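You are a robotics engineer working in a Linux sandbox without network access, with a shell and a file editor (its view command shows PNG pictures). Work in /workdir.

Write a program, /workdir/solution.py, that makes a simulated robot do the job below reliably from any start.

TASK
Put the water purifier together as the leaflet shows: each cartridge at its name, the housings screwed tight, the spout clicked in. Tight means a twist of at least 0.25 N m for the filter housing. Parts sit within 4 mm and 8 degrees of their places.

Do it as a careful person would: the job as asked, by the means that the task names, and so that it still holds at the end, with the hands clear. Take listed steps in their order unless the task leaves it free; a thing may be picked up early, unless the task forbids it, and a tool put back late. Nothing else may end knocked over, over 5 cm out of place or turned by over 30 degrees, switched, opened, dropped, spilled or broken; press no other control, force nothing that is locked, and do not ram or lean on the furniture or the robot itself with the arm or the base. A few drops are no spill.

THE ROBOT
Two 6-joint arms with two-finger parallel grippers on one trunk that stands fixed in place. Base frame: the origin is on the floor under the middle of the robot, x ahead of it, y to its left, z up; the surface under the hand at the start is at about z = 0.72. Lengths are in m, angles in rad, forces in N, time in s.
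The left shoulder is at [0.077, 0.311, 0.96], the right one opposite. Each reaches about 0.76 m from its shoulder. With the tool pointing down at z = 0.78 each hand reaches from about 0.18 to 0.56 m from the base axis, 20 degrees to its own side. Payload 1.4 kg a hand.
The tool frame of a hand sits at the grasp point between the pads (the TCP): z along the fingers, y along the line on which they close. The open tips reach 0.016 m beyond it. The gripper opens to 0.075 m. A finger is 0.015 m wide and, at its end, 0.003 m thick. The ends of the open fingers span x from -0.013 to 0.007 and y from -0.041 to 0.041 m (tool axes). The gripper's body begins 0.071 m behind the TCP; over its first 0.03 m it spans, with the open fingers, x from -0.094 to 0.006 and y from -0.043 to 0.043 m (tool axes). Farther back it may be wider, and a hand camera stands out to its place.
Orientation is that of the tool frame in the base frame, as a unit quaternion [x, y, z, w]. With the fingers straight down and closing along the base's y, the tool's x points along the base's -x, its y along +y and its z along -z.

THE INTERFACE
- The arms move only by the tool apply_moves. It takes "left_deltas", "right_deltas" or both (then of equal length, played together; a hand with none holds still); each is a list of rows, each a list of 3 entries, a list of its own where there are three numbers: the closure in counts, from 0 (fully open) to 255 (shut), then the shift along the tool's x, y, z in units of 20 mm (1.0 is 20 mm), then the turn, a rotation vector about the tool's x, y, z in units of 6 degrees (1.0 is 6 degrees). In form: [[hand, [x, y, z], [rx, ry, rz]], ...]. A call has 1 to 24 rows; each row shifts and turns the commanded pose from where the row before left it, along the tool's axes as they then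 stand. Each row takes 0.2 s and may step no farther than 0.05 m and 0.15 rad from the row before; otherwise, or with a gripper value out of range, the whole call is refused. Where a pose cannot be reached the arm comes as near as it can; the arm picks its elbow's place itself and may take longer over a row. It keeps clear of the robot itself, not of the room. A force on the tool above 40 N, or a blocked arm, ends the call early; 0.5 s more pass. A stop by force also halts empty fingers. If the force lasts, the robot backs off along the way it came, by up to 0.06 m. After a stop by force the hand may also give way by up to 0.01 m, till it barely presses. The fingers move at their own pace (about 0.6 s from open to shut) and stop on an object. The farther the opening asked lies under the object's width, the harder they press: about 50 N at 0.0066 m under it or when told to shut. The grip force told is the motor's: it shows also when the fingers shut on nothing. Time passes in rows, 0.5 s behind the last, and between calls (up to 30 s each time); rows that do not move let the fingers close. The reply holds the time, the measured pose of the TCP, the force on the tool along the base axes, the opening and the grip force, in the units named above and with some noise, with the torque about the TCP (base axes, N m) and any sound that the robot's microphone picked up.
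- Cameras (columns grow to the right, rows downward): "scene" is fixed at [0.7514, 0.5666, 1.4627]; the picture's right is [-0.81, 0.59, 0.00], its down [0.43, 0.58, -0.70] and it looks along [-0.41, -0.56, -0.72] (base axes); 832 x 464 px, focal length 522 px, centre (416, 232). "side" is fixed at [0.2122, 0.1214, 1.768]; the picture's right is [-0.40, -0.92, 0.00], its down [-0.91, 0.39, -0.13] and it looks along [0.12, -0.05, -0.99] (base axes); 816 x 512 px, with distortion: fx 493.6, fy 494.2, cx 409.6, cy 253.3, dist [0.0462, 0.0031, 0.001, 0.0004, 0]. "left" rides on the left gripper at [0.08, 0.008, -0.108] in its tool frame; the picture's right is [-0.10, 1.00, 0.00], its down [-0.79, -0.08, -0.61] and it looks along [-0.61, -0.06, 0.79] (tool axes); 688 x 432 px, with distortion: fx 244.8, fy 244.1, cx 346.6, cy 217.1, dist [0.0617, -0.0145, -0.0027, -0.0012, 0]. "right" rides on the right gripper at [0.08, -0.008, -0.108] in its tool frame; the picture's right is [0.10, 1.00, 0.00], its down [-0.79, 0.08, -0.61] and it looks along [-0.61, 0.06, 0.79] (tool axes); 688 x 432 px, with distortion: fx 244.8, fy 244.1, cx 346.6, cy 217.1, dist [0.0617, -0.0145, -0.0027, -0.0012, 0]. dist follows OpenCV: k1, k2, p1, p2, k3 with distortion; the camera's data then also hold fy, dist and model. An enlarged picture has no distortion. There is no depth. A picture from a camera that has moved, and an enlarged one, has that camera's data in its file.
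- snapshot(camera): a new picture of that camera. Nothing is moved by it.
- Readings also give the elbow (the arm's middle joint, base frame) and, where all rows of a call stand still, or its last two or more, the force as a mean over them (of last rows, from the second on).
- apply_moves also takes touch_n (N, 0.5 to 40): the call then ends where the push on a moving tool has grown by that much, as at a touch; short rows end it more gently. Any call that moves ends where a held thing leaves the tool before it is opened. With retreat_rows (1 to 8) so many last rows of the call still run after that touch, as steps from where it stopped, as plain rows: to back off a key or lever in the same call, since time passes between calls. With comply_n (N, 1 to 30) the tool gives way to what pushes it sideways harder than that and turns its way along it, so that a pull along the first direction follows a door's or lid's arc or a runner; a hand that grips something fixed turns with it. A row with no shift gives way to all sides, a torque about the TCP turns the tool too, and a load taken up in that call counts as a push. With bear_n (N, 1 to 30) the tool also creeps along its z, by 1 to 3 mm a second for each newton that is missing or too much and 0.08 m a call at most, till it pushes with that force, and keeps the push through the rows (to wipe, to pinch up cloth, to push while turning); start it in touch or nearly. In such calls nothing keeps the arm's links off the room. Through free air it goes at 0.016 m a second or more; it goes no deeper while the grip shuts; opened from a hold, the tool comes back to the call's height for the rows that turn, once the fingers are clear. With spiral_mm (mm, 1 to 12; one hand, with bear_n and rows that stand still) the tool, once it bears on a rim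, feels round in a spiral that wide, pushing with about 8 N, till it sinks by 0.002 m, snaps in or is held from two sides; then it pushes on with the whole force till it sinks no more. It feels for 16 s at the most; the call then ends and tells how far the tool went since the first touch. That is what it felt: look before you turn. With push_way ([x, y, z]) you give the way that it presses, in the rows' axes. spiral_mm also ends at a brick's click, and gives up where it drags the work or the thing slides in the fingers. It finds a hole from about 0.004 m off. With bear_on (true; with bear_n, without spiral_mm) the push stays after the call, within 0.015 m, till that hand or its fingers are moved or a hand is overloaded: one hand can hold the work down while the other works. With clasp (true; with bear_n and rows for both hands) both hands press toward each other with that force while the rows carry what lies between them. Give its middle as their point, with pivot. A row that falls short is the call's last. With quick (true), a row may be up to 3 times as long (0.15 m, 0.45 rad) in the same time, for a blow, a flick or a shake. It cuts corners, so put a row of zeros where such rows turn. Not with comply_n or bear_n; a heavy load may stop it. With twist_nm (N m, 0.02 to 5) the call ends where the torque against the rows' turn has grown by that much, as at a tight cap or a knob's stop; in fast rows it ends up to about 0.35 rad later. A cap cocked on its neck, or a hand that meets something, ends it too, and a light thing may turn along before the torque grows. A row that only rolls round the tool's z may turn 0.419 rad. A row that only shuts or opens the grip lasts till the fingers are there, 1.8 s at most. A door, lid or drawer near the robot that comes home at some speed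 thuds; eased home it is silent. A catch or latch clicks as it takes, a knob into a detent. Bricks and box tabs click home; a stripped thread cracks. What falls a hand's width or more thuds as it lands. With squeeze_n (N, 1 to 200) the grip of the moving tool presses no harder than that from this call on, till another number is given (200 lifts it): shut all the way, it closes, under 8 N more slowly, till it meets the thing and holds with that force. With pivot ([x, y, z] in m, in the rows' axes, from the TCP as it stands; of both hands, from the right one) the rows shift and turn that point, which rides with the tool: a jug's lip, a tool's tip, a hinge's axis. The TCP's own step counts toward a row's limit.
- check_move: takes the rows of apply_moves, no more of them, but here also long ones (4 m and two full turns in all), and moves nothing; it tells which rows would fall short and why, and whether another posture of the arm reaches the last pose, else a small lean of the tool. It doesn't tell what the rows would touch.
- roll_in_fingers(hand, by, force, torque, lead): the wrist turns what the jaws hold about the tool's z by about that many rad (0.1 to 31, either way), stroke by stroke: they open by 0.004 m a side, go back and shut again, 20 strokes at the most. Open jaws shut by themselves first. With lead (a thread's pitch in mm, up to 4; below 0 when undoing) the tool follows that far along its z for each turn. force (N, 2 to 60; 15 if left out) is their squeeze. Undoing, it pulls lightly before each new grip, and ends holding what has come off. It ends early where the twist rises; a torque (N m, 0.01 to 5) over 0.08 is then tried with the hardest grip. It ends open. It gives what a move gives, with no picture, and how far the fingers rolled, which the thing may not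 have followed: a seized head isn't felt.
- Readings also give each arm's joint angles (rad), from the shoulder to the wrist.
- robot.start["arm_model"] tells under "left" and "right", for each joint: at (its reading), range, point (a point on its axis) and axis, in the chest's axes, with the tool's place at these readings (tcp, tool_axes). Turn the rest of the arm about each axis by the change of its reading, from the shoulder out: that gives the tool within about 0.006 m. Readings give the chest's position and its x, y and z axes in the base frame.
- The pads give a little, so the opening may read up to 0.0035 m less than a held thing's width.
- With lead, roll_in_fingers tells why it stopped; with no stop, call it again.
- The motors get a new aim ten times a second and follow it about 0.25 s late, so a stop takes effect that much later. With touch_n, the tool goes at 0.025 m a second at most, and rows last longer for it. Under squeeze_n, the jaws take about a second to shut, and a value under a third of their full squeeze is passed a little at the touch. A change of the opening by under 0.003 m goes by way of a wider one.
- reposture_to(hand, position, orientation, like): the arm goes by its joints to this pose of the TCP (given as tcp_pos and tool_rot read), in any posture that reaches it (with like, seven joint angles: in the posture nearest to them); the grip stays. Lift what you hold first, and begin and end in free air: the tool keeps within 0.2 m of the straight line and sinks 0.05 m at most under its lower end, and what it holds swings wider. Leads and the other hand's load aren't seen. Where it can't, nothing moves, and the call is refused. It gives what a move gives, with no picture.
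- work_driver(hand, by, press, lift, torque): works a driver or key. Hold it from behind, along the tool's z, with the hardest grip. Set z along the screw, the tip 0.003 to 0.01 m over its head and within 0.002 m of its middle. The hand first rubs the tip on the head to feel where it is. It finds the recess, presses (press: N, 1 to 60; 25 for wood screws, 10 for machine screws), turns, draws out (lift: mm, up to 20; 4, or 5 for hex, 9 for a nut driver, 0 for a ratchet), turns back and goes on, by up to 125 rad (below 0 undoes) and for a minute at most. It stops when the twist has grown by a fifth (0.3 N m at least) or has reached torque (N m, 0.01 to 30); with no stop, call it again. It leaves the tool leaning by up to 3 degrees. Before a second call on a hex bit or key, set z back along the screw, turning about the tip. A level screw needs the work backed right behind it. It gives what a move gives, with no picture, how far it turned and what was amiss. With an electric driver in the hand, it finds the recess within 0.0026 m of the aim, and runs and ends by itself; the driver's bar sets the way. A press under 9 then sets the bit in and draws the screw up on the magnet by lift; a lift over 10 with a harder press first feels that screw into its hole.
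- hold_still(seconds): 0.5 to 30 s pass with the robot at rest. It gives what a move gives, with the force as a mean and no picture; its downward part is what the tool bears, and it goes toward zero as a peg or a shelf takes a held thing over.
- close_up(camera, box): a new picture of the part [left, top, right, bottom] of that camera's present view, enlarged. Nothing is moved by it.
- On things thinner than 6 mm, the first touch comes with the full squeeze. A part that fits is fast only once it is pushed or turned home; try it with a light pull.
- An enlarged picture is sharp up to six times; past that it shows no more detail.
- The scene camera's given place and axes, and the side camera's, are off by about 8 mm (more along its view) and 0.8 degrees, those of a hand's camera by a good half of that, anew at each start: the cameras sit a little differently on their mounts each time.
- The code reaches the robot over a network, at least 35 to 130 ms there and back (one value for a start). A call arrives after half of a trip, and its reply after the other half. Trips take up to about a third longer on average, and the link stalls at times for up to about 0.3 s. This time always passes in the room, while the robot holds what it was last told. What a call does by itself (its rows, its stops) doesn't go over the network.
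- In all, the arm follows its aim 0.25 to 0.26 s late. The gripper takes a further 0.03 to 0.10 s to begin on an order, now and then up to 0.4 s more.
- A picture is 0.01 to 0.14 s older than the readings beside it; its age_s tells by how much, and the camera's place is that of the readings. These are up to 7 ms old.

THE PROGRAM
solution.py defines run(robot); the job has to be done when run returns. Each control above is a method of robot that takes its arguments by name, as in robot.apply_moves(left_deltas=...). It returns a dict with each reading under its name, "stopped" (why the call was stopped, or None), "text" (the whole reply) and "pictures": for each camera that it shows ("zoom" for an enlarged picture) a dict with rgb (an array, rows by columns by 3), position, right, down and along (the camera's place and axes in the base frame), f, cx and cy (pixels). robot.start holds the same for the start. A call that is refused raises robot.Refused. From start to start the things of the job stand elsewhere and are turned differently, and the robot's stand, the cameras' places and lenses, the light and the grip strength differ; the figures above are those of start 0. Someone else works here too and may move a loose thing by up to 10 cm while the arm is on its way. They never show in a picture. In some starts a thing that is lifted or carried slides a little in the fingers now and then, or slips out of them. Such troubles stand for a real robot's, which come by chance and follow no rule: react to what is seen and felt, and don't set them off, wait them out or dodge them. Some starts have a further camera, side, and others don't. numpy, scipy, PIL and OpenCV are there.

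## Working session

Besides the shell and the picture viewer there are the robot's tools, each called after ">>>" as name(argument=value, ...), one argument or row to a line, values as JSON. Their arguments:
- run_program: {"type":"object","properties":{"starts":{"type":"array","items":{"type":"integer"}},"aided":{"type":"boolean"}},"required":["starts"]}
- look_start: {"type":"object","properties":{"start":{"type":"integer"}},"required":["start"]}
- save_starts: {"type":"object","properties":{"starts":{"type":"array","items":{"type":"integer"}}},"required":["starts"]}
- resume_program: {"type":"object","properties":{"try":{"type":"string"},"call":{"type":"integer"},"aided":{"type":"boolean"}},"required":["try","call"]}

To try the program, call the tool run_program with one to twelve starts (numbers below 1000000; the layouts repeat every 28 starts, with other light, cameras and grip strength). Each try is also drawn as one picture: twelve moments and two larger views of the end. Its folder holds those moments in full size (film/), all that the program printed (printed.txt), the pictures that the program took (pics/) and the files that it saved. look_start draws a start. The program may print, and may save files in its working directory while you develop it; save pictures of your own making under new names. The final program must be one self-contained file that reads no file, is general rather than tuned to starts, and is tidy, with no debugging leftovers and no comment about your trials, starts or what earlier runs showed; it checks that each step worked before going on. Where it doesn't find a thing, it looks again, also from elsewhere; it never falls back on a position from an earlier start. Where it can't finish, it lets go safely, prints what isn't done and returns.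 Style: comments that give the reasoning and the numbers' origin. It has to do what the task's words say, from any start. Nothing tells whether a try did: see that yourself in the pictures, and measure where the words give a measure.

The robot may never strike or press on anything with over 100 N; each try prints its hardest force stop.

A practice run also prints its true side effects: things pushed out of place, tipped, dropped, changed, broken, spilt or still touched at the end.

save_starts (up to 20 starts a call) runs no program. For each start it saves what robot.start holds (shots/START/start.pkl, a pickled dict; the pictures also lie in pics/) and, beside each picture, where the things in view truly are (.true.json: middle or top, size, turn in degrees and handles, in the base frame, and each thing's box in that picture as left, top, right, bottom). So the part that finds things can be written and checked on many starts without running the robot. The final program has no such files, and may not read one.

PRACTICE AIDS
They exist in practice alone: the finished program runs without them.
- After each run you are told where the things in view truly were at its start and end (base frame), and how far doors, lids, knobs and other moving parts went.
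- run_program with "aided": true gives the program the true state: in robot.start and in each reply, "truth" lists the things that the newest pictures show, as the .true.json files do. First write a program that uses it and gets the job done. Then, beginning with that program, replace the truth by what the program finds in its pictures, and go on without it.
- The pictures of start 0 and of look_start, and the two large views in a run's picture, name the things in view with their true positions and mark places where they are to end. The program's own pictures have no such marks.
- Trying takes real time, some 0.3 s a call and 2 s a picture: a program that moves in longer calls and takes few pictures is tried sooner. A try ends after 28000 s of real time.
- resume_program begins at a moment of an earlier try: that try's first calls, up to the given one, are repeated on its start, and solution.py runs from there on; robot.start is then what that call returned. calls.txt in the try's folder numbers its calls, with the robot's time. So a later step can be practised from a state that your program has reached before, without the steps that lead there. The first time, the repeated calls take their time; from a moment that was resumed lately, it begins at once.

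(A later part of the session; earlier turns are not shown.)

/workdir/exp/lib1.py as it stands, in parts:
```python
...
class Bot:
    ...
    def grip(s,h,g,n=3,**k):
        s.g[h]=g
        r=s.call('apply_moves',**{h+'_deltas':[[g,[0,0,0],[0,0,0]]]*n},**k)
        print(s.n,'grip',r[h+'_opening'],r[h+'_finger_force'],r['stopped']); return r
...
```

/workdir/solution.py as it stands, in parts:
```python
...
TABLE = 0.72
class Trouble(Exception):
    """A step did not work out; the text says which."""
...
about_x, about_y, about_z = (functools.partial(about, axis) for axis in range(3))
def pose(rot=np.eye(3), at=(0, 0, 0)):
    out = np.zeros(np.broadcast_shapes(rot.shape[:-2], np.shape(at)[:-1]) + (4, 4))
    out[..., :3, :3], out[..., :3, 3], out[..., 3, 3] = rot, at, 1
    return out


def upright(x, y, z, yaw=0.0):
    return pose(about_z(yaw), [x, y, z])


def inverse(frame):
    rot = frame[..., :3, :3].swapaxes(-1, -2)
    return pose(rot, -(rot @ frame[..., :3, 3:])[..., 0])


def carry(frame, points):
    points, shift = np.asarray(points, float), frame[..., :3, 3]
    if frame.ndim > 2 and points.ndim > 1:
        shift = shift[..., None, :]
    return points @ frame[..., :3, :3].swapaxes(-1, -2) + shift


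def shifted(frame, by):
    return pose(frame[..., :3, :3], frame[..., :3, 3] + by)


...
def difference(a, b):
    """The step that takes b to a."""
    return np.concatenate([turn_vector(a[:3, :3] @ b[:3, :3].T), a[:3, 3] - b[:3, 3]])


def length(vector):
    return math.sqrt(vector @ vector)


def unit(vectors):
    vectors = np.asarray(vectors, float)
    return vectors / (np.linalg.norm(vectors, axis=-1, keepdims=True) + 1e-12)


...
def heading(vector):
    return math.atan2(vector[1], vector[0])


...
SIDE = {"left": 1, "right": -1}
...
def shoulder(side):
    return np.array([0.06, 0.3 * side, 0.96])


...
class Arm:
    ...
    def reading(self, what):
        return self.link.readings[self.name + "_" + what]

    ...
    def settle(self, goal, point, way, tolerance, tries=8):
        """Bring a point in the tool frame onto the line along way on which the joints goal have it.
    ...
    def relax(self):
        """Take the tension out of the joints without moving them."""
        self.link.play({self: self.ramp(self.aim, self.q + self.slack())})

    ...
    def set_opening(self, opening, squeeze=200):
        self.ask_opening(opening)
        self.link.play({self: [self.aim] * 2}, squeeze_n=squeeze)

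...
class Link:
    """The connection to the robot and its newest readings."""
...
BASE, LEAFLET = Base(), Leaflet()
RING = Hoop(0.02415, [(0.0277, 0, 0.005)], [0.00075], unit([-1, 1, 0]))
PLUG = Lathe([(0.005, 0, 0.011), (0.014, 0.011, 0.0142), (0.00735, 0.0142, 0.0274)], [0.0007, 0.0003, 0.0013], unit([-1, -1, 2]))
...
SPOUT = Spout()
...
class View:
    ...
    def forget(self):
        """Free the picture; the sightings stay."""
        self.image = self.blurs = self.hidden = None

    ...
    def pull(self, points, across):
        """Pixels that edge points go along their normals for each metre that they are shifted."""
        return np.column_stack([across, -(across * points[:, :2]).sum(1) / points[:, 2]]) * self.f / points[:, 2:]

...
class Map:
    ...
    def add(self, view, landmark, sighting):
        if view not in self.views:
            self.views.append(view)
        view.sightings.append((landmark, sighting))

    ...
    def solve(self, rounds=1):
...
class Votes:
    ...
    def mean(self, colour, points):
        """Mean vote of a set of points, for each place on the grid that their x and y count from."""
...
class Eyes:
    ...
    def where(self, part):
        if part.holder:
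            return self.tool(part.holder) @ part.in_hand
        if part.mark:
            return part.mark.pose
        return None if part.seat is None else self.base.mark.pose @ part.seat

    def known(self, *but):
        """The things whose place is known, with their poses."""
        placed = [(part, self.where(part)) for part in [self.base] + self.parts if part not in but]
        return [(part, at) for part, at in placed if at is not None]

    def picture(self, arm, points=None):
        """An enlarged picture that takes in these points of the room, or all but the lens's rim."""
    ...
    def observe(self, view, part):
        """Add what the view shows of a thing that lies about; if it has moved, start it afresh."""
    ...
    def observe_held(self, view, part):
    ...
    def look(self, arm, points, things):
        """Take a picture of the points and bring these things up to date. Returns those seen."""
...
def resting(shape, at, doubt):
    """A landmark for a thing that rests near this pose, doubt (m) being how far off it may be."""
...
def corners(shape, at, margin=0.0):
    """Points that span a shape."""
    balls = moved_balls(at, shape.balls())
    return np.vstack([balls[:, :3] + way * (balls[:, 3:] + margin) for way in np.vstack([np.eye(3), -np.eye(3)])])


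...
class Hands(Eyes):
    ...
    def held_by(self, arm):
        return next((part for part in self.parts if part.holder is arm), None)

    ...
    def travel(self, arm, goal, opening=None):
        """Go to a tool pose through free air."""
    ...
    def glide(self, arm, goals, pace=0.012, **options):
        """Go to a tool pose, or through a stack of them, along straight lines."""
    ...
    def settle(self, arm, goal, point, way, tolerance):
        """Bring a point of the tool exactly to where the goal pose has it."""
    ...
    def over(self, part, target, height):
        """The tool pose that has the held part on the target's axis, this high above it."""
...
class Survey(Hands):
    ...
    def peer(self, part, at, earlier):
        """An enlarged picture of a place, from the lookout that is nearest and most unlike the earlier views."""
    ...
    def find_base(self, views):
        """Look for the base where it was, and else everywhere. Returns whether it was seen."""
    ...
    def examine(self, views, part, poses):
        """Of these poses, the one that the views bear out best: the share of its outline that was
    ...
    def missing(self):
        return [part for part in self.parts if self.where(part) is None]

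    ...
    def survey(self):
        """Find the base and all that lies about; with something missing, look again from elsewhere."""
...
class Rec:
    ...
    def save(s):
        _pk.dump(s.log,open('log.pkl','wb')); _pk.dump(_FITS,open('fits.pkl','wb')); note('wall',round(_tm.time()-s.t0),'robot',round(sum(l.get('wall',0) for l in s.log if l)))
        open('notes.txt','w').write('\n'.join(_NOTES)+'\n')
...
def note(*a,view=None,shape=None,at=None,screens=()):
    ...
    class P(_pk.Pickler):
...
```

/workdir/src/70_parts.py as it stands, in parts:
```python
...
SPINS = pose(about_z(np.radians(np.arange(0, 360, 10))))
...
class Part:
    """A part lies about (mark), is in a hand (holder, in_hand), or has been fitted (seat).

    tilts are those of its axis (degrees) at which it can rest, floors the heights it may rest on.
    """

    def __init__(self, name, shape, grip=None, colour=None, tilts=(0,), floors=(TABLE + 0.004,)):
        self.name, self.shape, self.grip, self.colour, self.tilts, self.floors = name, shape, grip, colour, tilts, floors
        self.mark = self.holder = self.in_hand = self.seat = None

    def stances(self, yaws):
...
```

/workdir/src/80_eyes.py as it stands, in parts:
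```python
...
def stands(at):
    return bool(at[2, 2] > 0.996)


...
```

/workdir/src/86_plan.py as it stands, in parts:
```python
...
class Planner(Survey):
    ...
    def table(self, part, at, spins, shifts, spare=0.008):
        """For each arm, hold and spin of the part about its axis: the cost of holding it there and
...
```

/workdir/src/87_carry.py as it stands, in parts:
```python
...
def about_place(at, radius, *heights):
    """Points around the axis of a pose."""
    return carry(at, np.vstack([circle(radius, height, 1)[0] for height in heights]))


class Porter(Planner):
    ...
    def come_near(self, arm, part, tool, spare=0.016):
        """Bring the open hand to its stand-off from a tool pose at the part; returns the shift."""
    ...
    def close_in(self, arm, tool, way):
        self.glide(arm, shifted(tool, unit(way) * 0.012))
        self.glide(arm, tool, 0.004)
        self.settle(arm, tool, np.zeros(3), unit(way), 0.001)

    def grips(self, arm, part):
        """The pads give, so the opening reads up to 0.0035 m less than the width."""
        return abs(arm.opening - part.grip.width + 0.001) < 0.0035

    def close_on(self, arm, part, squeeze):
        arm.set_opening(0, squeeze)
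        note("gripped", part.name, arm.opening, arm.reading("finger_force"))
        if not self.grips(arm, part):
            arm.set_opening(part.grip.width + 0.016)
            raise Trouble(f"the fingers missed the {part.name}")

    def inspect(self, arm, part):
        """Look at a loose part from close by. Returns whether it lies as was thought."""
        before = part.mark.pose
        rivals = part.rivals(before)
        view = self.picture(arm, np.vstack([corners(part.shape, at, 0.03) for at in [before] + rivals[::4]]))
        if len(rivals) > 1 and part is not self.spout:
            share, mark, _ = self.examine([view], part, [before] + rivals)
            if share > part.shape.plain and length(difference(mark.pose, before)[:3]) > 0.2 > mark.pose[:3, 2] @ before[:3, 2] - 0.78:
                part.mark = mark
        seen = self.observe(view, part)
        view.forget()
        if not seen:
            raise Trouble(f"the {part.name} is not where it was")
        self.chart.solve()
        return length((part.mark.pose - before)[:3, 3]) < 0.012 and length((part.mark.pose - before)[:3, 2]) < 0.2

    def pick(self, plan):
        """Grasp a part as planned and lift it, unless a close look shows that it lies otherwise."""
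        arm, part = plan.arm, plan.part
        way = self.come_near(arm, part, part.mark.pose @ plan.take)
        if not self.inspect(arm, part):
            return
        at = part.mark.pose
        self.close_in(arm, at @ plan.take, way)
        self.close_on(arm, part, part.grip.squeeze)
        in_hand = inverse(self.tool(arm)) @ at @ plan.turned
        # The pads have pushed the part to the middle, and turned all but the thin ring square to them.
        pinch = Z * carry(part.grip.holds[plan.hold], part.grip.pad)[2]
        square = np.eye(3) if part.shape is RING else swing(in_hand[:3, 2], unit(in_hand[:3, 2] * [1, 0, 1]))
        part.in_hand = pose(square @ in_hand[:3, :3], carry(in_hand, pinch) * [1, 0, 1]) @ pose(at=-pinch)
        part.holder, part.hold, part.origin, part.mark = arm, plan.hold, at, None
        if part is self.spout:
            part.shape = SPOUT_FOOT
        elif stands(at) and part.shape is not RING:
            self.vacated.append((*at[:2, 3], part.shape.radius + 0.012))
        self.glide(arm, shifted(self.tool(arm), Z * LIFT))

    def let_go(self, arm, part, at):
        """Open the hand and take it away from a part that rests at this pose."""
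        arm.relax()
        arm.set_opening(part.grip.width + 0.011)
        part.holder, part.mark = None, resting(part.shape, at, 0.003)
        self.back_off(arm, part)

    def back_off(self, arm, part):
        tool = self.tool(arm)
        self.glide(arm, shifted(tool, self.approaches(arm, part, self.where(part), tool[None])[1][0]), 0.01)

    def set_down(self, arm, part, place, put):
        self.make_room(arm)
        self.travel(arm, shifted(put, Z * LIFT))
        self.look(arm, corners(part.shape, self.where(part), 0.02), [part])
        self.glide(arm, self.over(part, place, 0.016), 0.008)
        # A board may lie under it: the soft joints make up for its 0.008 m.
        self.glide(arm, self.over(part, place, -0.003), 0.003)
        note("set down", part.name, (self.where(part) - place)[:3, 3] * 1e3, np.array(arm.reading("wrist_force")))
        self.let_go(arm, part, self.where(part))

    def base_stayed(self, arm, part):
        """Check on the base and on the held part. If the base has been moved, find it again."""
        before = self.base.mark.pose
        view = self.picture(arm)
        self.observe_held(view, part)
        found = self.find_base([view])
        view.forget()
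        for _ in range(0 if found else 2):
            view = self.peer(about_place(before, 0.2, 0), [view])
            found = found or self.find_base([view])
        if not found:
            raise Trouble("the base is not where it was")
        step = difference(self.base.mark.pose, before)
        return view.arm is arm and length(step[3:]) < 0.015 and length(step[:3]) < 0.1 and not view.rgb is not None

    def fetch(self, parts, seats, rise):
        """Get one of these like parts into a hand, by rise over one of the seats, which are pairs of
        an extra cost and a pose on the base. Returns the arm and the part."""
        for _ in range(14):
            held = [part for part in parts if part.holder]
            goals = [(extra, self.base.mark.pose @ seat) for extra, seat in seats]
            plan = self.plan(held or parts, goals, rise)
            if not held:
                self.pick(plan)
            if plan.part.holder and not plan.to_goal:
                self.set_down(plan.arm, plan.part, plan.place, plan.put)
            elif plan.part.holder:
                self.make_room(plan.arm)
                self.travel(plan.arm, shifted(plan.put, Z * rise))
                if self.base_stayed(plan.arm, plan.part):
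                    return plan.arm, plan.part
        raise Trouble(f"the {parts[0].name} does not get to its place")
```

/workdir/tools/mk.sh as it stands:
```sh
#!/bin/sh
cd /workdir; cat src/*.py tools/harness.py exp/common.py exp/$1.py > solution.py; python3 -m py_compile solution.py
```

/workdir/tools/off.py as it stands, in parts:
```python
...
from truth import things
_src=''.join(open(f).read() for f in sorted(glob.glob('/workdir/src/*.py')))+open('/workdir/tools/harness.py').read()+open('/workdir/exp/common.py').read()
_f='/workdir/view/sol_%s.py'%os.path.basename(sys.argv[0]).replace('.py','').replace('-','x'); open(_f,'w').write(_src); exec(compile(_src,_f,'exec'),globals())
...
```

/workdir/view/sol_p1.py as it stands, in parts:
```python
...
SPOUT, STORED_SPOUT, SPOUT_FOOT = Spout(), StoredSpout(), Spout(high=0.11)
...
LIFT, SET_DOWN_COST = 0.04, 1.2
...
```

```bash
cd /workdir; for r in 024_start0 024_start11 024_start6 024_start7; do echo == $r; grep -E "turn [0-9]|TRUE|RANGE|regrip|STOP" runs/$r/notes.txt | cut -c1-150 | tail -19; done
```

```text
== 024_start0
181 regrip 0.0497
182 turn 1061 yaw 88.15 z 860.5 F [ 0.6 -6.7  3.6] T [0.14 0.11 0.08] lag [  1.4 -12.   27.3  -1.  -34.1  -2.6] 0.0497
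183 turn 1093 yaw 56.62 z 859.5 F [ 1.7 -5.7  2.9] T [0.18 0.13 0.09] lag [ -3.  -14.8  27.7  19.7 -29.6 -10. ] 0.0497
184 turn 1124 yaw 28.67 z 858.4 F [-0.8 -4.9  1.3] T [0.17 0.06 0.88] lag [ -5.3 -13.9  25.5  29.7 -39.9 -80.1] 0.0501
185 TRUE purifier base (0.356 -0.059 0.745) 25 0 (0.72 0.77)
185 TRUE filter housing (0.264 -0.093 0.821) -119 0 (0.755 0.887)
186 turn 1156 yaw -5.628 z 857.5 F [-4.9  0.6  2.1] T [ 0.05 -0.07  0.68] lag [-17.   28.6  -3.5  80.3   5.2 -63. ] 0.0473
187 TRUE purifier base (0.355 -0.055 0.745) 23 0 (0.72 0.77)
187 TRUE filter housing (0.262 -0.087 0.821) -121 0 (0.755 0.887)
188 turn 1188 yaw -38.82 z 856.9 F [-10.8   1.1   3.1] T [ 0.12 -0.44  0.7 ] lag [-32.4  30.2  -7.6   4.6  61.1 -57.2] 0.0452
189 TRUE purifier base (0.355 -0.05 0.745) 20 0 (0.72 0.77)
189 TRUE filter housing (0.26 -0.076 0.821) -125 0 (0.755 0.887)
190 turn 1219 yaw -67.95 z 858 F [-12.3   7.    2. ] T [-0.05 -0.3   0.81] lag [-19.2  28.  -30.6 -94.1  94.5 -83.9] 0.0415
191 TRUE purifier base (0.364 -0.046 0.746) 15 1 (0.72 0.772)
191 TRUE filter housing (0.268 -0.066 0.822) -130 1 (0.755 0.889)
192 TRUE purifier base (0.364 -0.046 0.746) 15 1 (0.72 0.772)
192 TRUE filter housing (0.268 -0.066 0.822) -130 1 (0.755 0.889)
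197 TRUE purifier base (0.364 -0.045 0.745) 15 0 (0.72 0.77)
197 TRUE filter housing (0.268 -0.064 0.821) -130 0 (0.755 0.887)
== 024_start11
166 TRUE purifier base (0.417 -0.14 0.745) -103 0 (0.72 0.77)
166 TRUE filter housing (0.446 -0.046 0.821) 42 0 (0.755 0.887)
167 turn 1118 yaw 81.37 z 861.4 F [-4.  -7.5  3.3] T [0.47 0.06 0.69] lag [ 5.8 17.3 26.9 -0.6 25.3 64.4] 0.0497
168 TRUE purifier base (0.416 -0.14 0.745) -103 0 (0.72 0.77)
168 TRUE filter housing (0.446 -0.046 0.821) 36 0 (0.755 0.887)
169 turn 1149 yaw 48.06 z 861.3 F [-4.3 -6.9  3.9] T [0.17 0.01 0.28] lag [  8.4  15.9  28.5  -3.5 -33.1  25.6] 0.0485
170 turn 1180 yaw 19.57 z 861.6 F [-3.  -7.8  3.8] T [0.21 0.11 0.62] lag [  5.4  12.5  32.6 -37.6 -78.8  66.5] 0.0458
171 TRUE purifier base (0.404 -0.133 0.745) -110 0 (0.72 0.77)
171 TRUE filter housing (0.445 -0.044 0.821) 28 0 (0.755 0.887)
172 TRUE purifier base (0.404 -0.133 0.745) -110 0 (0.72 0.77)
172 TRUE filter housing (0.445 -0.044 0.821) 28 0 (0.755 0.887)
177 regrip 0.0499
178 turn 1210 yaw -154.9 z 859.5 F [5.7 2.1 6. ] T [-0.28  0.35  0.85] lag [-10.6 -30.   58.1 -41.1   9.1  68. ] 0.0499
179 TRUE purifier base (0.404 -0.133 0.745) -110 0 (0.72 0.77)
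179 TRUE filter housing (0.445 -0.043 0.821) 27 0 (0.755 0.887)
180 TRUE purifier base (0.404 -0.133 0.745) -110 0 (0.72 0.77)
180 TRUE filter housing (0.445 -0.043 0.821) 27 0 (0.755 0.887)
185 TRUE purifier base (0.404 -0.133 0.745) -110 0 (0.72 0.77)
185 TRUE filter housing (0.445 -0.043 0.821) 27 0 (0.755 0.887)
== 024_start6
193 turn 1094 yaw 32.77 z 866.7 F [-4.7  0.4  1.7] T [-0.18  0.31  0.61] lag [ -0.7  41.7 -14.3  35.8 -11.  -79.4] 0.0503
194 TRUE purifier base (0.467 0.067 0.745) -90 0 (0.72 0.77)
194 TRUE filter housing (0.476 0.165 0.821) 61 0 (0.755 0.887)
195 turn 1124 yaw 3.72 z 866.6 F [-5.4 -0.5  2.5] T [0.08 0.02 0.88] lag [ -2.8  41.4 -12.4  30.3 -16.2 -97.7] 0.0503
196 TRUE purifier base (0.467 0.067 0.745) -90 0 (0.72 0.77)
196 TRUE filter housing (0.476 0.165 0.821) 57 0 (0.755 0.887)
197 turn 1154 yaw -27.84 z 866.8 F [-4.6  1.7  2. ] T [-0.12  0.15  0.59] lag [ 11.1  44.8 -15.6  21.5  -2.3 -74.6] 0.0506
198 TRUE purifier base (0.467 0.067 0.745) -90 0 (0.72 0.77)
198 TRUE filter housing (0.476 0.165 0.821) 56 0 (0.755 0.887)
199 TRUE purifier base (0.467 0.067 0.745) -90 0 (0.72 0.77)
199 TRUE filter housing (0.476 0.165 0.821) 56 0 (0.755 0.887)
204 regrip 0.0502
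205 turn 1184 yaw 152 z 868.6 F [5.2 0.5 2.4] T [0.04 0.12 0.55] lag [ 17.1 -10.7  15.6  -0.8 -54.7 -62.5] 0.0496
206 TRUE purifier base (0.467 0.067 0.745) -91 0 (0.72 0.77)
206 TRUE filter housing (0.476 0.165 0.821) 56 0 (0.755 0.887)
207 TRUE purifier base (0.467 0.067 0.745) -91 0 (0.72 0.77)
207 TRUE filter housing (0.476 0.165 0.821) 56 0 (0.755 0.887)
212 TRUE purifier base (0.467 0.067 0.745) -91 0 (0.72 0.77)
212 TRUE filter housing (0.476 0.165 0.821) 56 0 (0.755 0.887)
== 024_start7
200 TRUE filter housing (0.418 0.039 0.822) -125 0 (0.756 0.888)
205 regrip 0.0501
206 turn 989 yaw -167.6 z 877.6 F [5.8 5.1 4. ] T [ 0.15 -0.03  0.09] lag [ -2.9   6.8 -11.9  21.4  17.5  11.2] 0.0501
207 turn 1018 yaw 163.5 z 877.4 F [6.5 5.3 2.7] T [-0.01 -0.2   0.1 ] lag [-2.5 -0.9  0.1 20.7 10.4 19.3] 0.0501
208 turn 1047 yaw 134.4 z 877.3 F [ 4.6  3.7 -0.7] T [-0.28 -0.13  0.11] lag [-2.  -1.4  0.9 24.4  0.3 23.9] 0.0501
209 turn 1076 yaw 104.8 z 876.1 F [-2.7 -4.   0.2] T [-0.32 -0.09  0.13] lag [ -2.   54.2 -35.6  68.5 -12.5  20.1] 0.0501
210 turn 1105 yaw 78.66 z 875.8 F [-3.9 -6.7  0.4] T [0.09 0.11 0.74] lag [ -1.4  61.3 -43.5  58.    9.2  68.4] 0.0506
211 TRUE purifier base (0.404 -0.059 0.745) -93 0 (0.72 0.77)
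211 TRUE filter housing (0.418 0.039 0.821) 107 0 (0.755 0.887)
212 turn 1135 yaw 48.14 z 875.5 F [-5.7 -7.2  0.2] T [-0.11  0.    0.49] lag [ -9.1  70.3 -63.2  60.9 -11.4  47.4] 0.0505
213 TRUE purifier base (0.404 -0.059 0.745) -93 0 (0.72 0.77)
213 TRUE filter housing (0.418 0.039 0.821) 107 0 (0.755 0.887)
214 TRUE purifier base (0.404 -0.059 0.745) -93 0 (0.72 0.77)
214 TRUE filter housing (0.418 0.039 0.821) 107 0 (0.755 0.887)
219 regrip 0.0502
220 turn 1164 yaw -164.9 z 881.4 F [5.9 5.5 2.5] T [-0.03  0.1   0.51] lag [-10.8   3.8  -8.7  31.8  33.5  50. ] 0.0472
221 TRUE purifier base (0.404 -0.059 0.745) -93 0 (0.72 0.77)
221 TRUE filter housing (0.418 0.039 0.821) 106 0 (0.755 0.887)
222 STOPPED apply_moves stopped in row 15 (right hand): the held thing left the tool; the commanded pose is now the measured one
```

```bash
cd /workdir; python3 - <<'E'
import re
def sub(path, old, new, count=1):
    s=open(path).read(); assert old in s, (path, old); open(path,'w').write(s.replace(old,new,count))
sub('src/70_parts.py','''    """A part lies about (mark), is in a hand (holder, in_hand), or has been fitted (seat).
''','''    """A part lies about (mark), is in a hand (holder, hold, in_hand; it came from origin), or has
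    been fitted (seat, a pose on the base).
''')
sub('src/70_parts.py','self.mark = self.holder = self.in_hand = self.seat = None','self.mark = self.holder = self.hold = self.in_hand = self.origin = self.seat = None')
s=open('src/87_carry.py').read()
a=s.index('    def inspect('); b=s.index('    def pick(')
s=s[:a]+'''    def inspect(self, arm, part):
        """Look at a loose part from close by. Returns whether it lies as was thought."""
        before = part.mark.pose
        rivals, axis = part.rivals(before), 1 if part is self.spout else 2
        view = self.picture(arm, np.vstack([corners(part.shape, at, 0.03) for at in [before] + rivals[::4]]))
        rivals = [at for at in rivals if at[:3, axis] @ before[:3, axis] < 0.95]
        if rivals:
            share, mark, _ = self.examine([view], part, rivals)
            if share > max(part.shape.plain - 0.1, self.examine([view], part, [before])[0] + 0.08):
                part.mark = mark
        seen = self.observe(view, part)
        view.forget()
        if not seen:
            raise Trouble(f"the {part.name} is not where it was")
        self.chart.solve()
        return length(self.offset(part, before)) < 0.012 and length((part.mark.pose - before)[:3, axis]) < 0.2

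    def offset(self, part, place):
        return (self.where(part) - place)[:3, 3]

    def lift(self, arm, part, least=0.0):
        """Take the held part straight up, off whatever it stands in or over."""
        at = self.where(part)
        tops = [where[2, 3] + other.shape.height for other, where in self.known(part, self.base)
                if length(self.offset(part, where)[:2]) < 0.015]
        rise = max(least, max(tops + [TABLE + BASE.peg_top]) + 0.01 - at[2, 3] if stands(at) else 0)
        if rise > 0:
            self.glide(arm, shifted(self.tool(arm), Z * rise))

'''+s[b:]
s=s.replace('''        self.glide(arm, shifted(self.tool(arm), Z * LIFT))

    def let_go''','''        self.lift(arm, part, LIFT)

    def let_go''')
s=s.replace('''        arm.relax()
        arm.set_opening(part.grip.width + 0.011)
        part.holder, part.mark = None, resting(part.shape, at, 0.003)
''','''        arm.set_opening(part.grip.width + 0.011)
        if part is self.spout:
            part.shape = STORED_SPOUT if at is part.origin else SPOUT
        part.holder, part.mark = None, resting(part.shape, at, 0.003)
''')
s=s.replace('''        self.let_go(arm, part, self.where(part))
''','''        arm.relax()
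        self.let_go(arm, part, self.where(part))
''')
a=s.index('    def base_stayed('); b=s.index('    def fetch(')
s=s[:a]+'''    def base_stayed(self, arm, part):
        """Check on the held part and on the base; if the base has been moved, find it again."""
        before, views = self.base.mark.pose, [self.picture(arm)]
        self.observe_held(views[0], part)
        while not self.find_base(views[-1:]):
            if len(views) == 3:
                raise Trouble("the base is not where it was")
            views.append(self.peer(about_place(before, 0.2, 0), views))
        for view in views:
            view.forget()
        step = difference(self.base.mark.pose, before)
        return len(views) == 1 and length(step[3:]) < 0.015 and length(step[:3]) < 0.1

'''+s[b:]
open('src/87_carry.py','w').write(s)
E
cat > src/88_fit.py <<'E'


# ---------------------------------------------------------------- fitting the parts

# Heights of the fitted parts' feet over the table, from fits to pictures. A housing comes to rest
# on the start of its thread and goes down 7 mm in three turns.
RING_SEAT, CARTRIDGE_SEAT, PLUG_SEAT, SPOUT_SEAT = 0.03, 0.031, 0.1195, 0.032
THREAD_START, HOUSING_SEAT = 0.042, 0.035


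def at_height(seat, height):
    return pose(seat[:3, :3], [*seat[:2, 3], height])


class Fitter(Porter):
    """Puts parts on and into the base. Seats and entries are poses on the thing that takes the part."""

    def align(self, arm, part, anchor, entry, height, tolerance, top):
        """Hold the part this high over an entry of the anchor. Each picture shows both, up to top
        over the part's foot, so the arm's own errors drop out."""
        for _ in range(5):
            place = self.where(anchor) @ entry
            self.settle(arm, self.over(part, place, height), part.in_hand[:3, 3], Z, 0.7 * tolerance)
            seen = self.look(arm, about_place(place, 0.034, -0.005, height + top), [part, anchor])
            if len(seen) < 2:
                seen = self.look(arm, None, [part, anchor])
            off = self.offset(part, self.where(anchor) @ entry)
            note("ALIGN", part.name, off * 1e3, np.degrees(self.where(part)[:2, 2]), len(seen))
            if len(seen) < 2:
                raise Trouble(f"the {(anchor if part in seen else part).name} is not where it should be")
            if length(off[:2]) < tolerance and abs(off[2] - height) < 0.0022:
                return
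        if length(off[:2]) > 2 * tolerance + 0.0005:
            raise Trouble(f"the {part.name} does not come to rest over its place")

    def push(self, arm, part, place, depth, **options):
        """Aim the held part this far below a pose; returns how deep it got. The joints are soft
        (0.35 N a mm), so a part that meets a rim is pressed with a few newtons only."""
        self.glide(arm, self.over(part, place, -depth), 0.003, **options)
        note("PUSH", part.name, depth, self.offset(part, place) * 1e3, np.array(arm.reading("wrist_force")))
        return -self.offset(part, place)[2]

    def insert(self, arm, part, anchor, entry, depth, tolerance, top):
        """Push the held part home, depth below the entry. The camera is least sure of how far away
        the part is, so after it has met the rim twice, try a little nearer and farther."""
        for aside in (0, 0, 0.0012, -0.0012, 0.0024, -0.0024):
            towards = unit(self.tool(arm)[:3, 0] * [1, 1, 0])
            aim = shifted(entry, aside * towards @ self.where(anchor)[:3, :3])
            self.align(arm, part, anchor, aim, 0.003, tolerance, top)
            place = self.where(anchor) @ aim
            if self.push(arm, part, place, 0.008) > 0.004:
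                if self.push(arm, part, place, depth + 0.001, force=-4 * Z) > depth - 0.003:
                    return
            self.glide(arm, self.over(part, place, 0.004), 0.004)
        raise Trouble(f"the {part.name} does not go in")

    def find_at(self, part, seat, arm=None):
        """Look for a part at a seat: with this arm where it is, then from above. Its mark tells what was found."""
        views, part.mark = [], None
        while not part.mark and len(views) < 3:
            points = corners(part.shape, self.base.mark.pose @ seat, 0.015)
            views.append(self.picture(arm, points) if arm and not views else self.peer(points, views))
            if self.observe(views[-1], self.base):
                self.chart.solve()
            place = self.base.mark.pose @ seat
            share, mark, fits = self.examine(views, part, part.rivals(place) if part.shape is RING else [place])
            if share > part.shape.plain - 0.1 * len(views):
                part.mark = mark
                for view, fit in fits:
                    self.chart.add(view, mark, fit)
                self.chart.solve()
        for view in views:
            view.forget()

    def release(self, arm, part, seat):
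        self.let_go(arm, part, self.base.mark.pose @ seat)
        self.find_at(part, seat, arm)

    def sits(self, part, seat):
        """The task allows 4 mm and 8 degrees. A plug has up to 2.8 mm of play, with its cartridge's."""
        off = inverse(self.base.mark.pose @ seat) @ part.mark.pose
        note("SITS", part.name, off[:3, 3] * 1e3, np.degrees(off[:2, 2]))
        return length(off[:2, 3]) < (0.0035 if part.shape is PLUG else 0.0025) and abs(off[2, 3]) < 0.0025 and off[2, 2] > 0.9976

    def put_ring(self, rings, seat):
        """The ring has 0.6 mm of play and wedges when pushed, so it is let fall from just over the rim."""
        rim = at_height(seat, BASE.neck_top)
        arm, part = self.fetch(rings, [(0, shifted(rim, Z * 0.002))], 0.025)
        self.align(arm, part, self.base, rim, 0.003, 0.0003, 0.012)
        self.release(arm, part, seat)

    def put_cartridge(self, cartridges, seat):
        arm, part = self.fetch(cartridges, [(0, seat)], 0.04)
        self.insert(arm, part, self.base, at_height(seat, BASE.peg_top), BASE.peg_top - CARTRIDGE_SEAT, 0.0006, 0.04)
        arm.relax()
        self.release(arm, part, seat)

    def put_plug(self, plugs, seat):
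        """The plug is aimed at the cartridge's own top, which has 1.4 mm of play on the base."""
        arm, part = self.fetch(plugs, [(0, seat)], 0.03)
        host = min(self.cartridges, key=lambda one: length((one.seat - seat)[:2, 3]))
        host.mark = resting(host.shape, self.where(host), 0.002, 0.0003)
        try:
            top = host.shape.height
            self.insert(arm, part, host, pose(at=Z * top), CARTRIDGE_SEAT + top - PLUG_SEAT, 0.0004, 0.03)
            host.seat = inverse(self.base.mark.pose) @ host.mark.pose
        finally:
            host.mark = None
        arm.relax()
        self.release(arm, part, seat)

    def put_housing(self, housings, seat):
        """First over the plug, where there is 5 mm of play, then exactly over the neck."""
        rim, above = at_height(seat, BASE.neck_top), PLUG_SEAT + PLUG.height + 0.011
        arm, part = self.fetch(housings, [(0, at_height(seat, 0.04))], above - 0.04)
        self.align(arm, part, self.base, rim, above - BASE.neck_top, 0.0015, 0.14)
        if self.push(arm, part, self.base.mark.pose @ rim, -0.015) < -0.022:
            raise Trouble("the housing does not go over its cartridge")
        self.align(arm, part, self.base, rim, 0.004, 0.0008, 0.14)
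        self.push(arm, part, self.base.mark.pose @ rim, 0.01)
        arm.relax()
        self.release(arm, part, seat)

    def put_spout(self, spouts, seat):
        """It swivels in its socket, so it may go in turned if the hand cannot hold it square."""
        seats = [(abs(yaw), seat @ pose(about_z(yaw))) for yaw in np.radians(np.arange(-180, 180, 15))]
        arm, part = self.fetch(spouts, seats, 0.04)
        self.link.heard = ""
        self.insert(arm, part, self.base, at_height(seat, BASE.socket_top), BASE.socket_top - SPOUT_SEAT, 0.0005, 0.1)
        place = self.base.mark.pose @ seat
        # With no snap heard, push harder, and then try it with a light pull.
        if "snap" not in self.link.heard:
            self.push(arm, part, place, 0.002, force=-10 * Z)
        if "snap" not in self.link.heard and self.push(arm, part, place, -0.009) < -0.004:
            raise Trouble("the spout does not click in")
        arm.relax()
        self.release(arm, part, seat @ pose(about_z(self.yaw_on_base(part))))

    def yaw_on_base(self, part):
        return heading((inverse(self.base.mark.pose) @ self.where(part))[:3, 0])

    def install(self, parts, seat, put):
        """Have one of these like parts put at the seat, and see it there."""
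        for attempt in itertools.count():
            lost = [part for part in self.missing() if part in parts]
            loose = [part for part in parts if part.mark or part.holder]
            if lost and (not loose or lost[0].origin is not None):
                self.find_at(lost[0], seat)
                loose = [part for part in parts if part.mark or part.holder]
            # A part that is in the hand, or amiss at the seat, has to be dealt with first.
            first = [part for part in loose if part.holder or length(self.offset(part, self.base.mark.pose @ seat)[:2]) < 0.04]
            if first and first[0].mark and self.sits(first[0], seat):
                first[0].seat, first[0].mark = seat @ pose(about_z(self.yaw_on_base(first[0]))), None
                return
            if not loose or attempt and not first:
                raise Trouble(f"the {parts[0].name} is not to be seen")
            if attempt == 4:
                raise Trouble(f"the {parts[0].name} does not sit right")
            put(first[:1] or loose, seat)
E
cat > src/89_turn.py <<'E'


# ---------------------------------------------------------------- turning fitted parts

STEP = math.radians(10)


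class Orbit:
    """The way of a hand round the axis of a fitted part, by one hold; spin 0 is the part's seat."""

    def __init__(self, job, arm, part, hold):
        self.job, self.arm, self.part, self.hold, self.spin = job, arm, part, hold, None
        self.seat = part.seat

    def tool(self, spin):
        return self.job.base.mark.pose @ self.seat @ pose(about_z(spin)) @ self.hold

    def enter(self, spin):
        """Bring the open hand round the part."""
        job, self.spin = self.job, spin
        way = job.come_near(self.arm, self.part, self.tool(spin), 0.013)
        before = job.base.mark.pose
        if not job.look(self.arm, None, [job.base]) or length(job.offset(job.base, before)) > 0.012:
            raise Trouble("the base is not where it was")
        job.close_in(self.arm, self.tool(spin), way)

    def go(self, spin, pace, **options):
        spins = np.linspace(self.spin, spin, 2 + int(abs(spin - self.spin) / STEP))[1:]
        try:
            self.job.glide(self.arm, self.tool(spins), pace, **options)
        finally:
            self.spin += difference(self.job.tool(self.arm), self.tool(self.spin))[2] if len(spins) < 12 else spin - self.spin

    def open(self):
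        self.arm.relax()
        self.arm.set_opening(self.part.grip.width + 0.013)


class Turner(Fitter):
    """Screws the housings down and swivels the spout."""

    def longest_stroke(self, part):
        """The orbit that needs the fewest strokes with the least strain: its highest and lowest spin,
        and the spin at which the hand comes and goes."""
        for self.brush in (0, 0.004):
            holding, coming, _ = self.table(part, self.where(part), SPINS, (0,), 0.013)
            choices = []
            for arm, hold, spin in zip(*np.nonzero(np.isfinite(coming))):
                costs = np.roll(holding[arm, hold], -spin)
                ahead, behind = (np.append(side < 2, False).argmin() for side in (costs[1:], costs[:0:-1]))
                strain = np.append(costs[:ahead + 1], costs[len(costs) - behind:]).mean() + part.grip.costs[hold]
                choices.append((12 / (ahead + behind + 0.01) + strain + abs(part.grip.leans[hold]) + 0.1 * coming[arm, hold, spin],
                                arm, hold, STEP * (spin + np.array([ahead, -behind, 0]))))
            if choices and min(choices)[0] < 12:
                cost, arm, hold, spins = min(choices)
                note("ORBIT", self.arms[arm].name, math.degrees(part.grip.leans[hold]), part.grip.costs[hold], np.degrees(spins), cost)
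                return Orbit(self, self.arms[arm], part, part.grip.holds[hold]), *spins
        raise Trouble("no hand can turn the housing")

    def twist(self, arm):
        return arm.reading("torque")[2]

    def stroke(self, orbit, end):
        """Turn clockwise, bearing down lightly, to the end or until it gets stiff. Returns whether it did.

        A squeeze of 30 N lets the pads slip at about 0.55 N m, before the base spins on the table.
        """
        self.close_on(orbit.arm, orbit.part, 30)
        stiff = False
        try:
            for spin in np.linspace(orbit.spin, end, 2 + int((orbit.spin - end) / 0.8))[1:]:
                orbit.go(spin, 0.01, force=-3 * Z, rest=1, twist_nm=0.3)
                note("turn", math.degrees(orbit.spin), np.array(orbit.arm.reading("torque")), np.array(orbit.arm.reading("wrist_force")), orbit.arm.opening)
                stiff = self.twist(orbit.arm) > 0.35
                if stiff:
                    break
        except Stopped:
            stiff = True
        orbit.open()
        return stiff

    def is_tight(self, orbit):
        """Whether the housing stands 0.38 N m, half as much again as is asked. The joints' friction
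        shows in the torque, so the same turn is first made with open fingers."""
        orbit.go(orbit.spin - 0.08, 0.006)
        idle, start = self.twist(orbit.arm), orbit.spin
        self.close_on(orbit.arm, orbit.part, 45)
        for angle in (0.04, 0.06, 0.08, 0.1, 0.12, 0.14):
            orbit.go(start - angle, 0.006)
            tight = self.twist(orbit.arm) - idle > 0.38
            note("TIGHT?", angle, math.degrees(orbit.spin - start), idle, np.array(orbit.arm.reading("torque")), orbit.arm.opening)
            if tight:
                break
        orbit.open()
        return tight

    def tighten(self, seat):
        part = min(self.housings, key=lambda one: np.inf if one.seat is None else length((one.seat - seat)[:2, 3]))
        orbit, start, end, door = self.longest_stroke(part)
        orbit.enter(door)
        turned, stiff = 0, False
        # The thread has three turns.
        while turned < 4.2 * 2 * math.pi:
            orbit.go(start, 0.02)
            if stiff and self.is_tight(orbit):
                break
            self.look(orbit.arm, None, [self.base])
            stiff = self.stroke(orbit, end)
            turned += max(start - orbit.spin, 3 * STEP)
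            note("STROKE", math.degrees(turned), stiff)
        else:
            stiff = False
        orbit.go(door, 0.02)
        self.back_off(orbit.arm, part)
        if not stiff:
            raise Trouble("the housing does not get tight")
        part.seat = at_height(part.seat, HOUSING_SEAT)
        self.find_at(part, part.seat, orbit.arm)
        down, part.mark = part.mark and self.sits(part, part.seat), None
        if not down:
            raise Trouble("the housing is tight but not down on its seal")

    def swivel(self, seat):
        """Turn the spout until its arch points to the labels, within half of the 8 degrees allowed."""
        part = self.spout
        for _ in range(6):
            yaw = self.yaw_on_base(part)
            note("SPOUT YAW", math.degrees(yaw))
            if abs(yaw) < math.radians(4):
                return
            spins = np.linspace(0, -yaw, 2 + int(abs(yaw) / STEP))
            holding, coming, _ = self.table(part, self.where(part), pose(about_z(spins)), (0,), 0.013)
            costs = np.maximum.accumulate(holding, 2) + coming[..., :1] + coming + 8 * abs(spins + yaw)
            arm, hold, last = np.unravel_index(costs[..., 1:].argmin(), costs[..., 1:].shape)
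            if costs[arm, hold, last + 1] == np.inf:
                break
            orbit = Orbit(self, self.arms[arm], part, part.grip.holds[hold])
            note("SWIVEL", orbit.arm.name, hold, np.degrees(spins[last + 1]))
            orbit.enter(0)
            self.close_on(orbit.arm, part, part.grip.squeeze)
            orbit.go(spins[last + 1], 0.008)
            part.seat = part.seat @ pose(about_z(orbit.spin))
            orbit.open()
            self.back_off(orbit.arm, part)
            self.find_at(part, part.seat, orbit.arm)
            if not part.mark or not self.sits(part, seat):
                raise Trouble("the spout is not in its socket")
            part.seat, part.mark = seat @ pose(about_z(self.yaw_on_base(part))), None
        raise Trouble("the spout cannot be turned to the front")
E
cat > src/90_job.py <<'E'


# ---------------------------------------------------------------- the job

class Job(Turner):
    def steps(self):
        """The leaflet's steps; within each, the neck that is hardest to reach comes first."""
        def reach(neck):
            return min(length(carry(self.base.mark.pose, [*BASE.necks[neck], 0]) - shoulder(side)) for side in SIDE.values())

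        necks = sorted(range(3), key=reach, reverse=True) if self.base.mark else range(3)
        steps = []
        for height, put in ((RING_SEAT, self.put_ring), (CARTRIDGE_SEAT, self.put_cartridge),
                            (PLUG_SEAT, self.put_plug), (THREAD_START, self.put_housing)):
            for neck in necks:
                # The labels read sediment, carbon, mineral, towards the socket.
                parts = {RING_SEAT: self.rings, CARTRIDGE_SEAT: self.cartridges[neck:neck + 1],
                         PLUG_SEAT: self.plugs, THREAD_START: self.housings}[height]
                seat = upright(*BASE.necks[neck], height)
                steps.append((f"fit the {parts[0].name} at neck {neck + 1}", self.install, parts, seat, put))
                if parts is self.housings:
                    steps.append((f"tighten the housing at neck {neck + 1}", self.tighten, seat))
        seat = upright(*BASE.socket, SPOUT_SEAT)
        return steps + [("click the spout in", self.install, [self.spout], seat, self.put_spout),
                        ("turn the spout to the front", self.swivel, seat)]

    def free_hands(self):
        """Set down what the hands still hold, and open them. The spout cannot stand, so it is kept."""
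        for arm in self.arms:
            part = self.held_by(arm)
            if part and not self.grips(arm, part):
                part.holder = None
            elif part:
                self.lift(arm, part)
                if part is not self.spout:
                    plan = self.plan([part])
                    self.set_down(arm, part, plan.place, plan.put)
            if not self.held_by(arm) and arm.closure == 255:
                arm.relax()
                arm.set_opening(arm.opening + 0.013)

    def persist(self, step, *arguments):
        """Do a step; after a mishap, free the hands, take stock and try again."""
        for attempt in range(5):
            try:
                if attempt:
                    self.free_hands()
                    if not self.spout.holder:
                        self.survey()
                return step(*arguments)
            except Trouble as trouble:
                print(f"Mishap: {trouble}.")
                note("TROUBLE", str(trouble))
        raise Trouble("five attempts have failed")

    def put_spout_back(self):
        arm, part = self.spout.holder, self.spout
        if arm:
            self.travel(arm, part.origin @ pose(at=Z * LIFT) @ inverse(part.in_hand))
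            self.push(arm, part, part.origin, 0.001)
            self.let_go(arm, part, part.origin)

    def leave(self):
        for step in (self.free_hands, self.put_spout_back, *(functools.partial(self.park, arm) for arm in self.arms)):
            try:
                step()
            except Trouble as trouble:
                print(f"While clearing away: {trouble}.")

    def work(self):
        to_do = self.steps()
        try:
            self.persist(self.survey)
            to_do = self.steps()
            while to_do:
                note("=====", to_do[0][0], self.link.readings["time_s"])
                self.persist(*to_do[0][1:])
                to_do.pop(0)
        except Trouble as trouble:
            print(f"Giving up: {trouble}.")
        self.leave()
        print("Not done: " + "; ".join(step[0] for step in to_do) + "." if to_do else "The purifier is put together.")


def run(robot):
    Job(Link(robot)).work()
E
cat > exp/full.py <<'E'
def run(robot):
    import traceback
    robot=Rec(robot); J=Job(Link(robot)); P=Job.persist
    def persist(s,step,*a):
        try: return P(s,step,*a)
        finally: robot.save()
    Job.persist=persist
    try: J.work()
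    except Exception: note('CRASH',traceback.format_exc()); print(traceback.format_exc())
    finally: robot.save(); print('time',J.link.readings['time_s'],'calls',len(robot.log),_NOTES[-1])
E
sed -i 's# exp/common.py##' tools/mk.sh; sed -i "s#+open('/workdir/exp/common.py').read()##" tools/off.py; cat tools/mk.sh; tools/mk.sh full; python3 -m pyflakes solution.py 2>&1 | head
```

```text
#!/bin/sh
cd /workdir; cat src/*.py tools/harness.py exp/$1.py > solution.py; python3 -m py_compile solution.py
python3.13: No module named pyflakes
```

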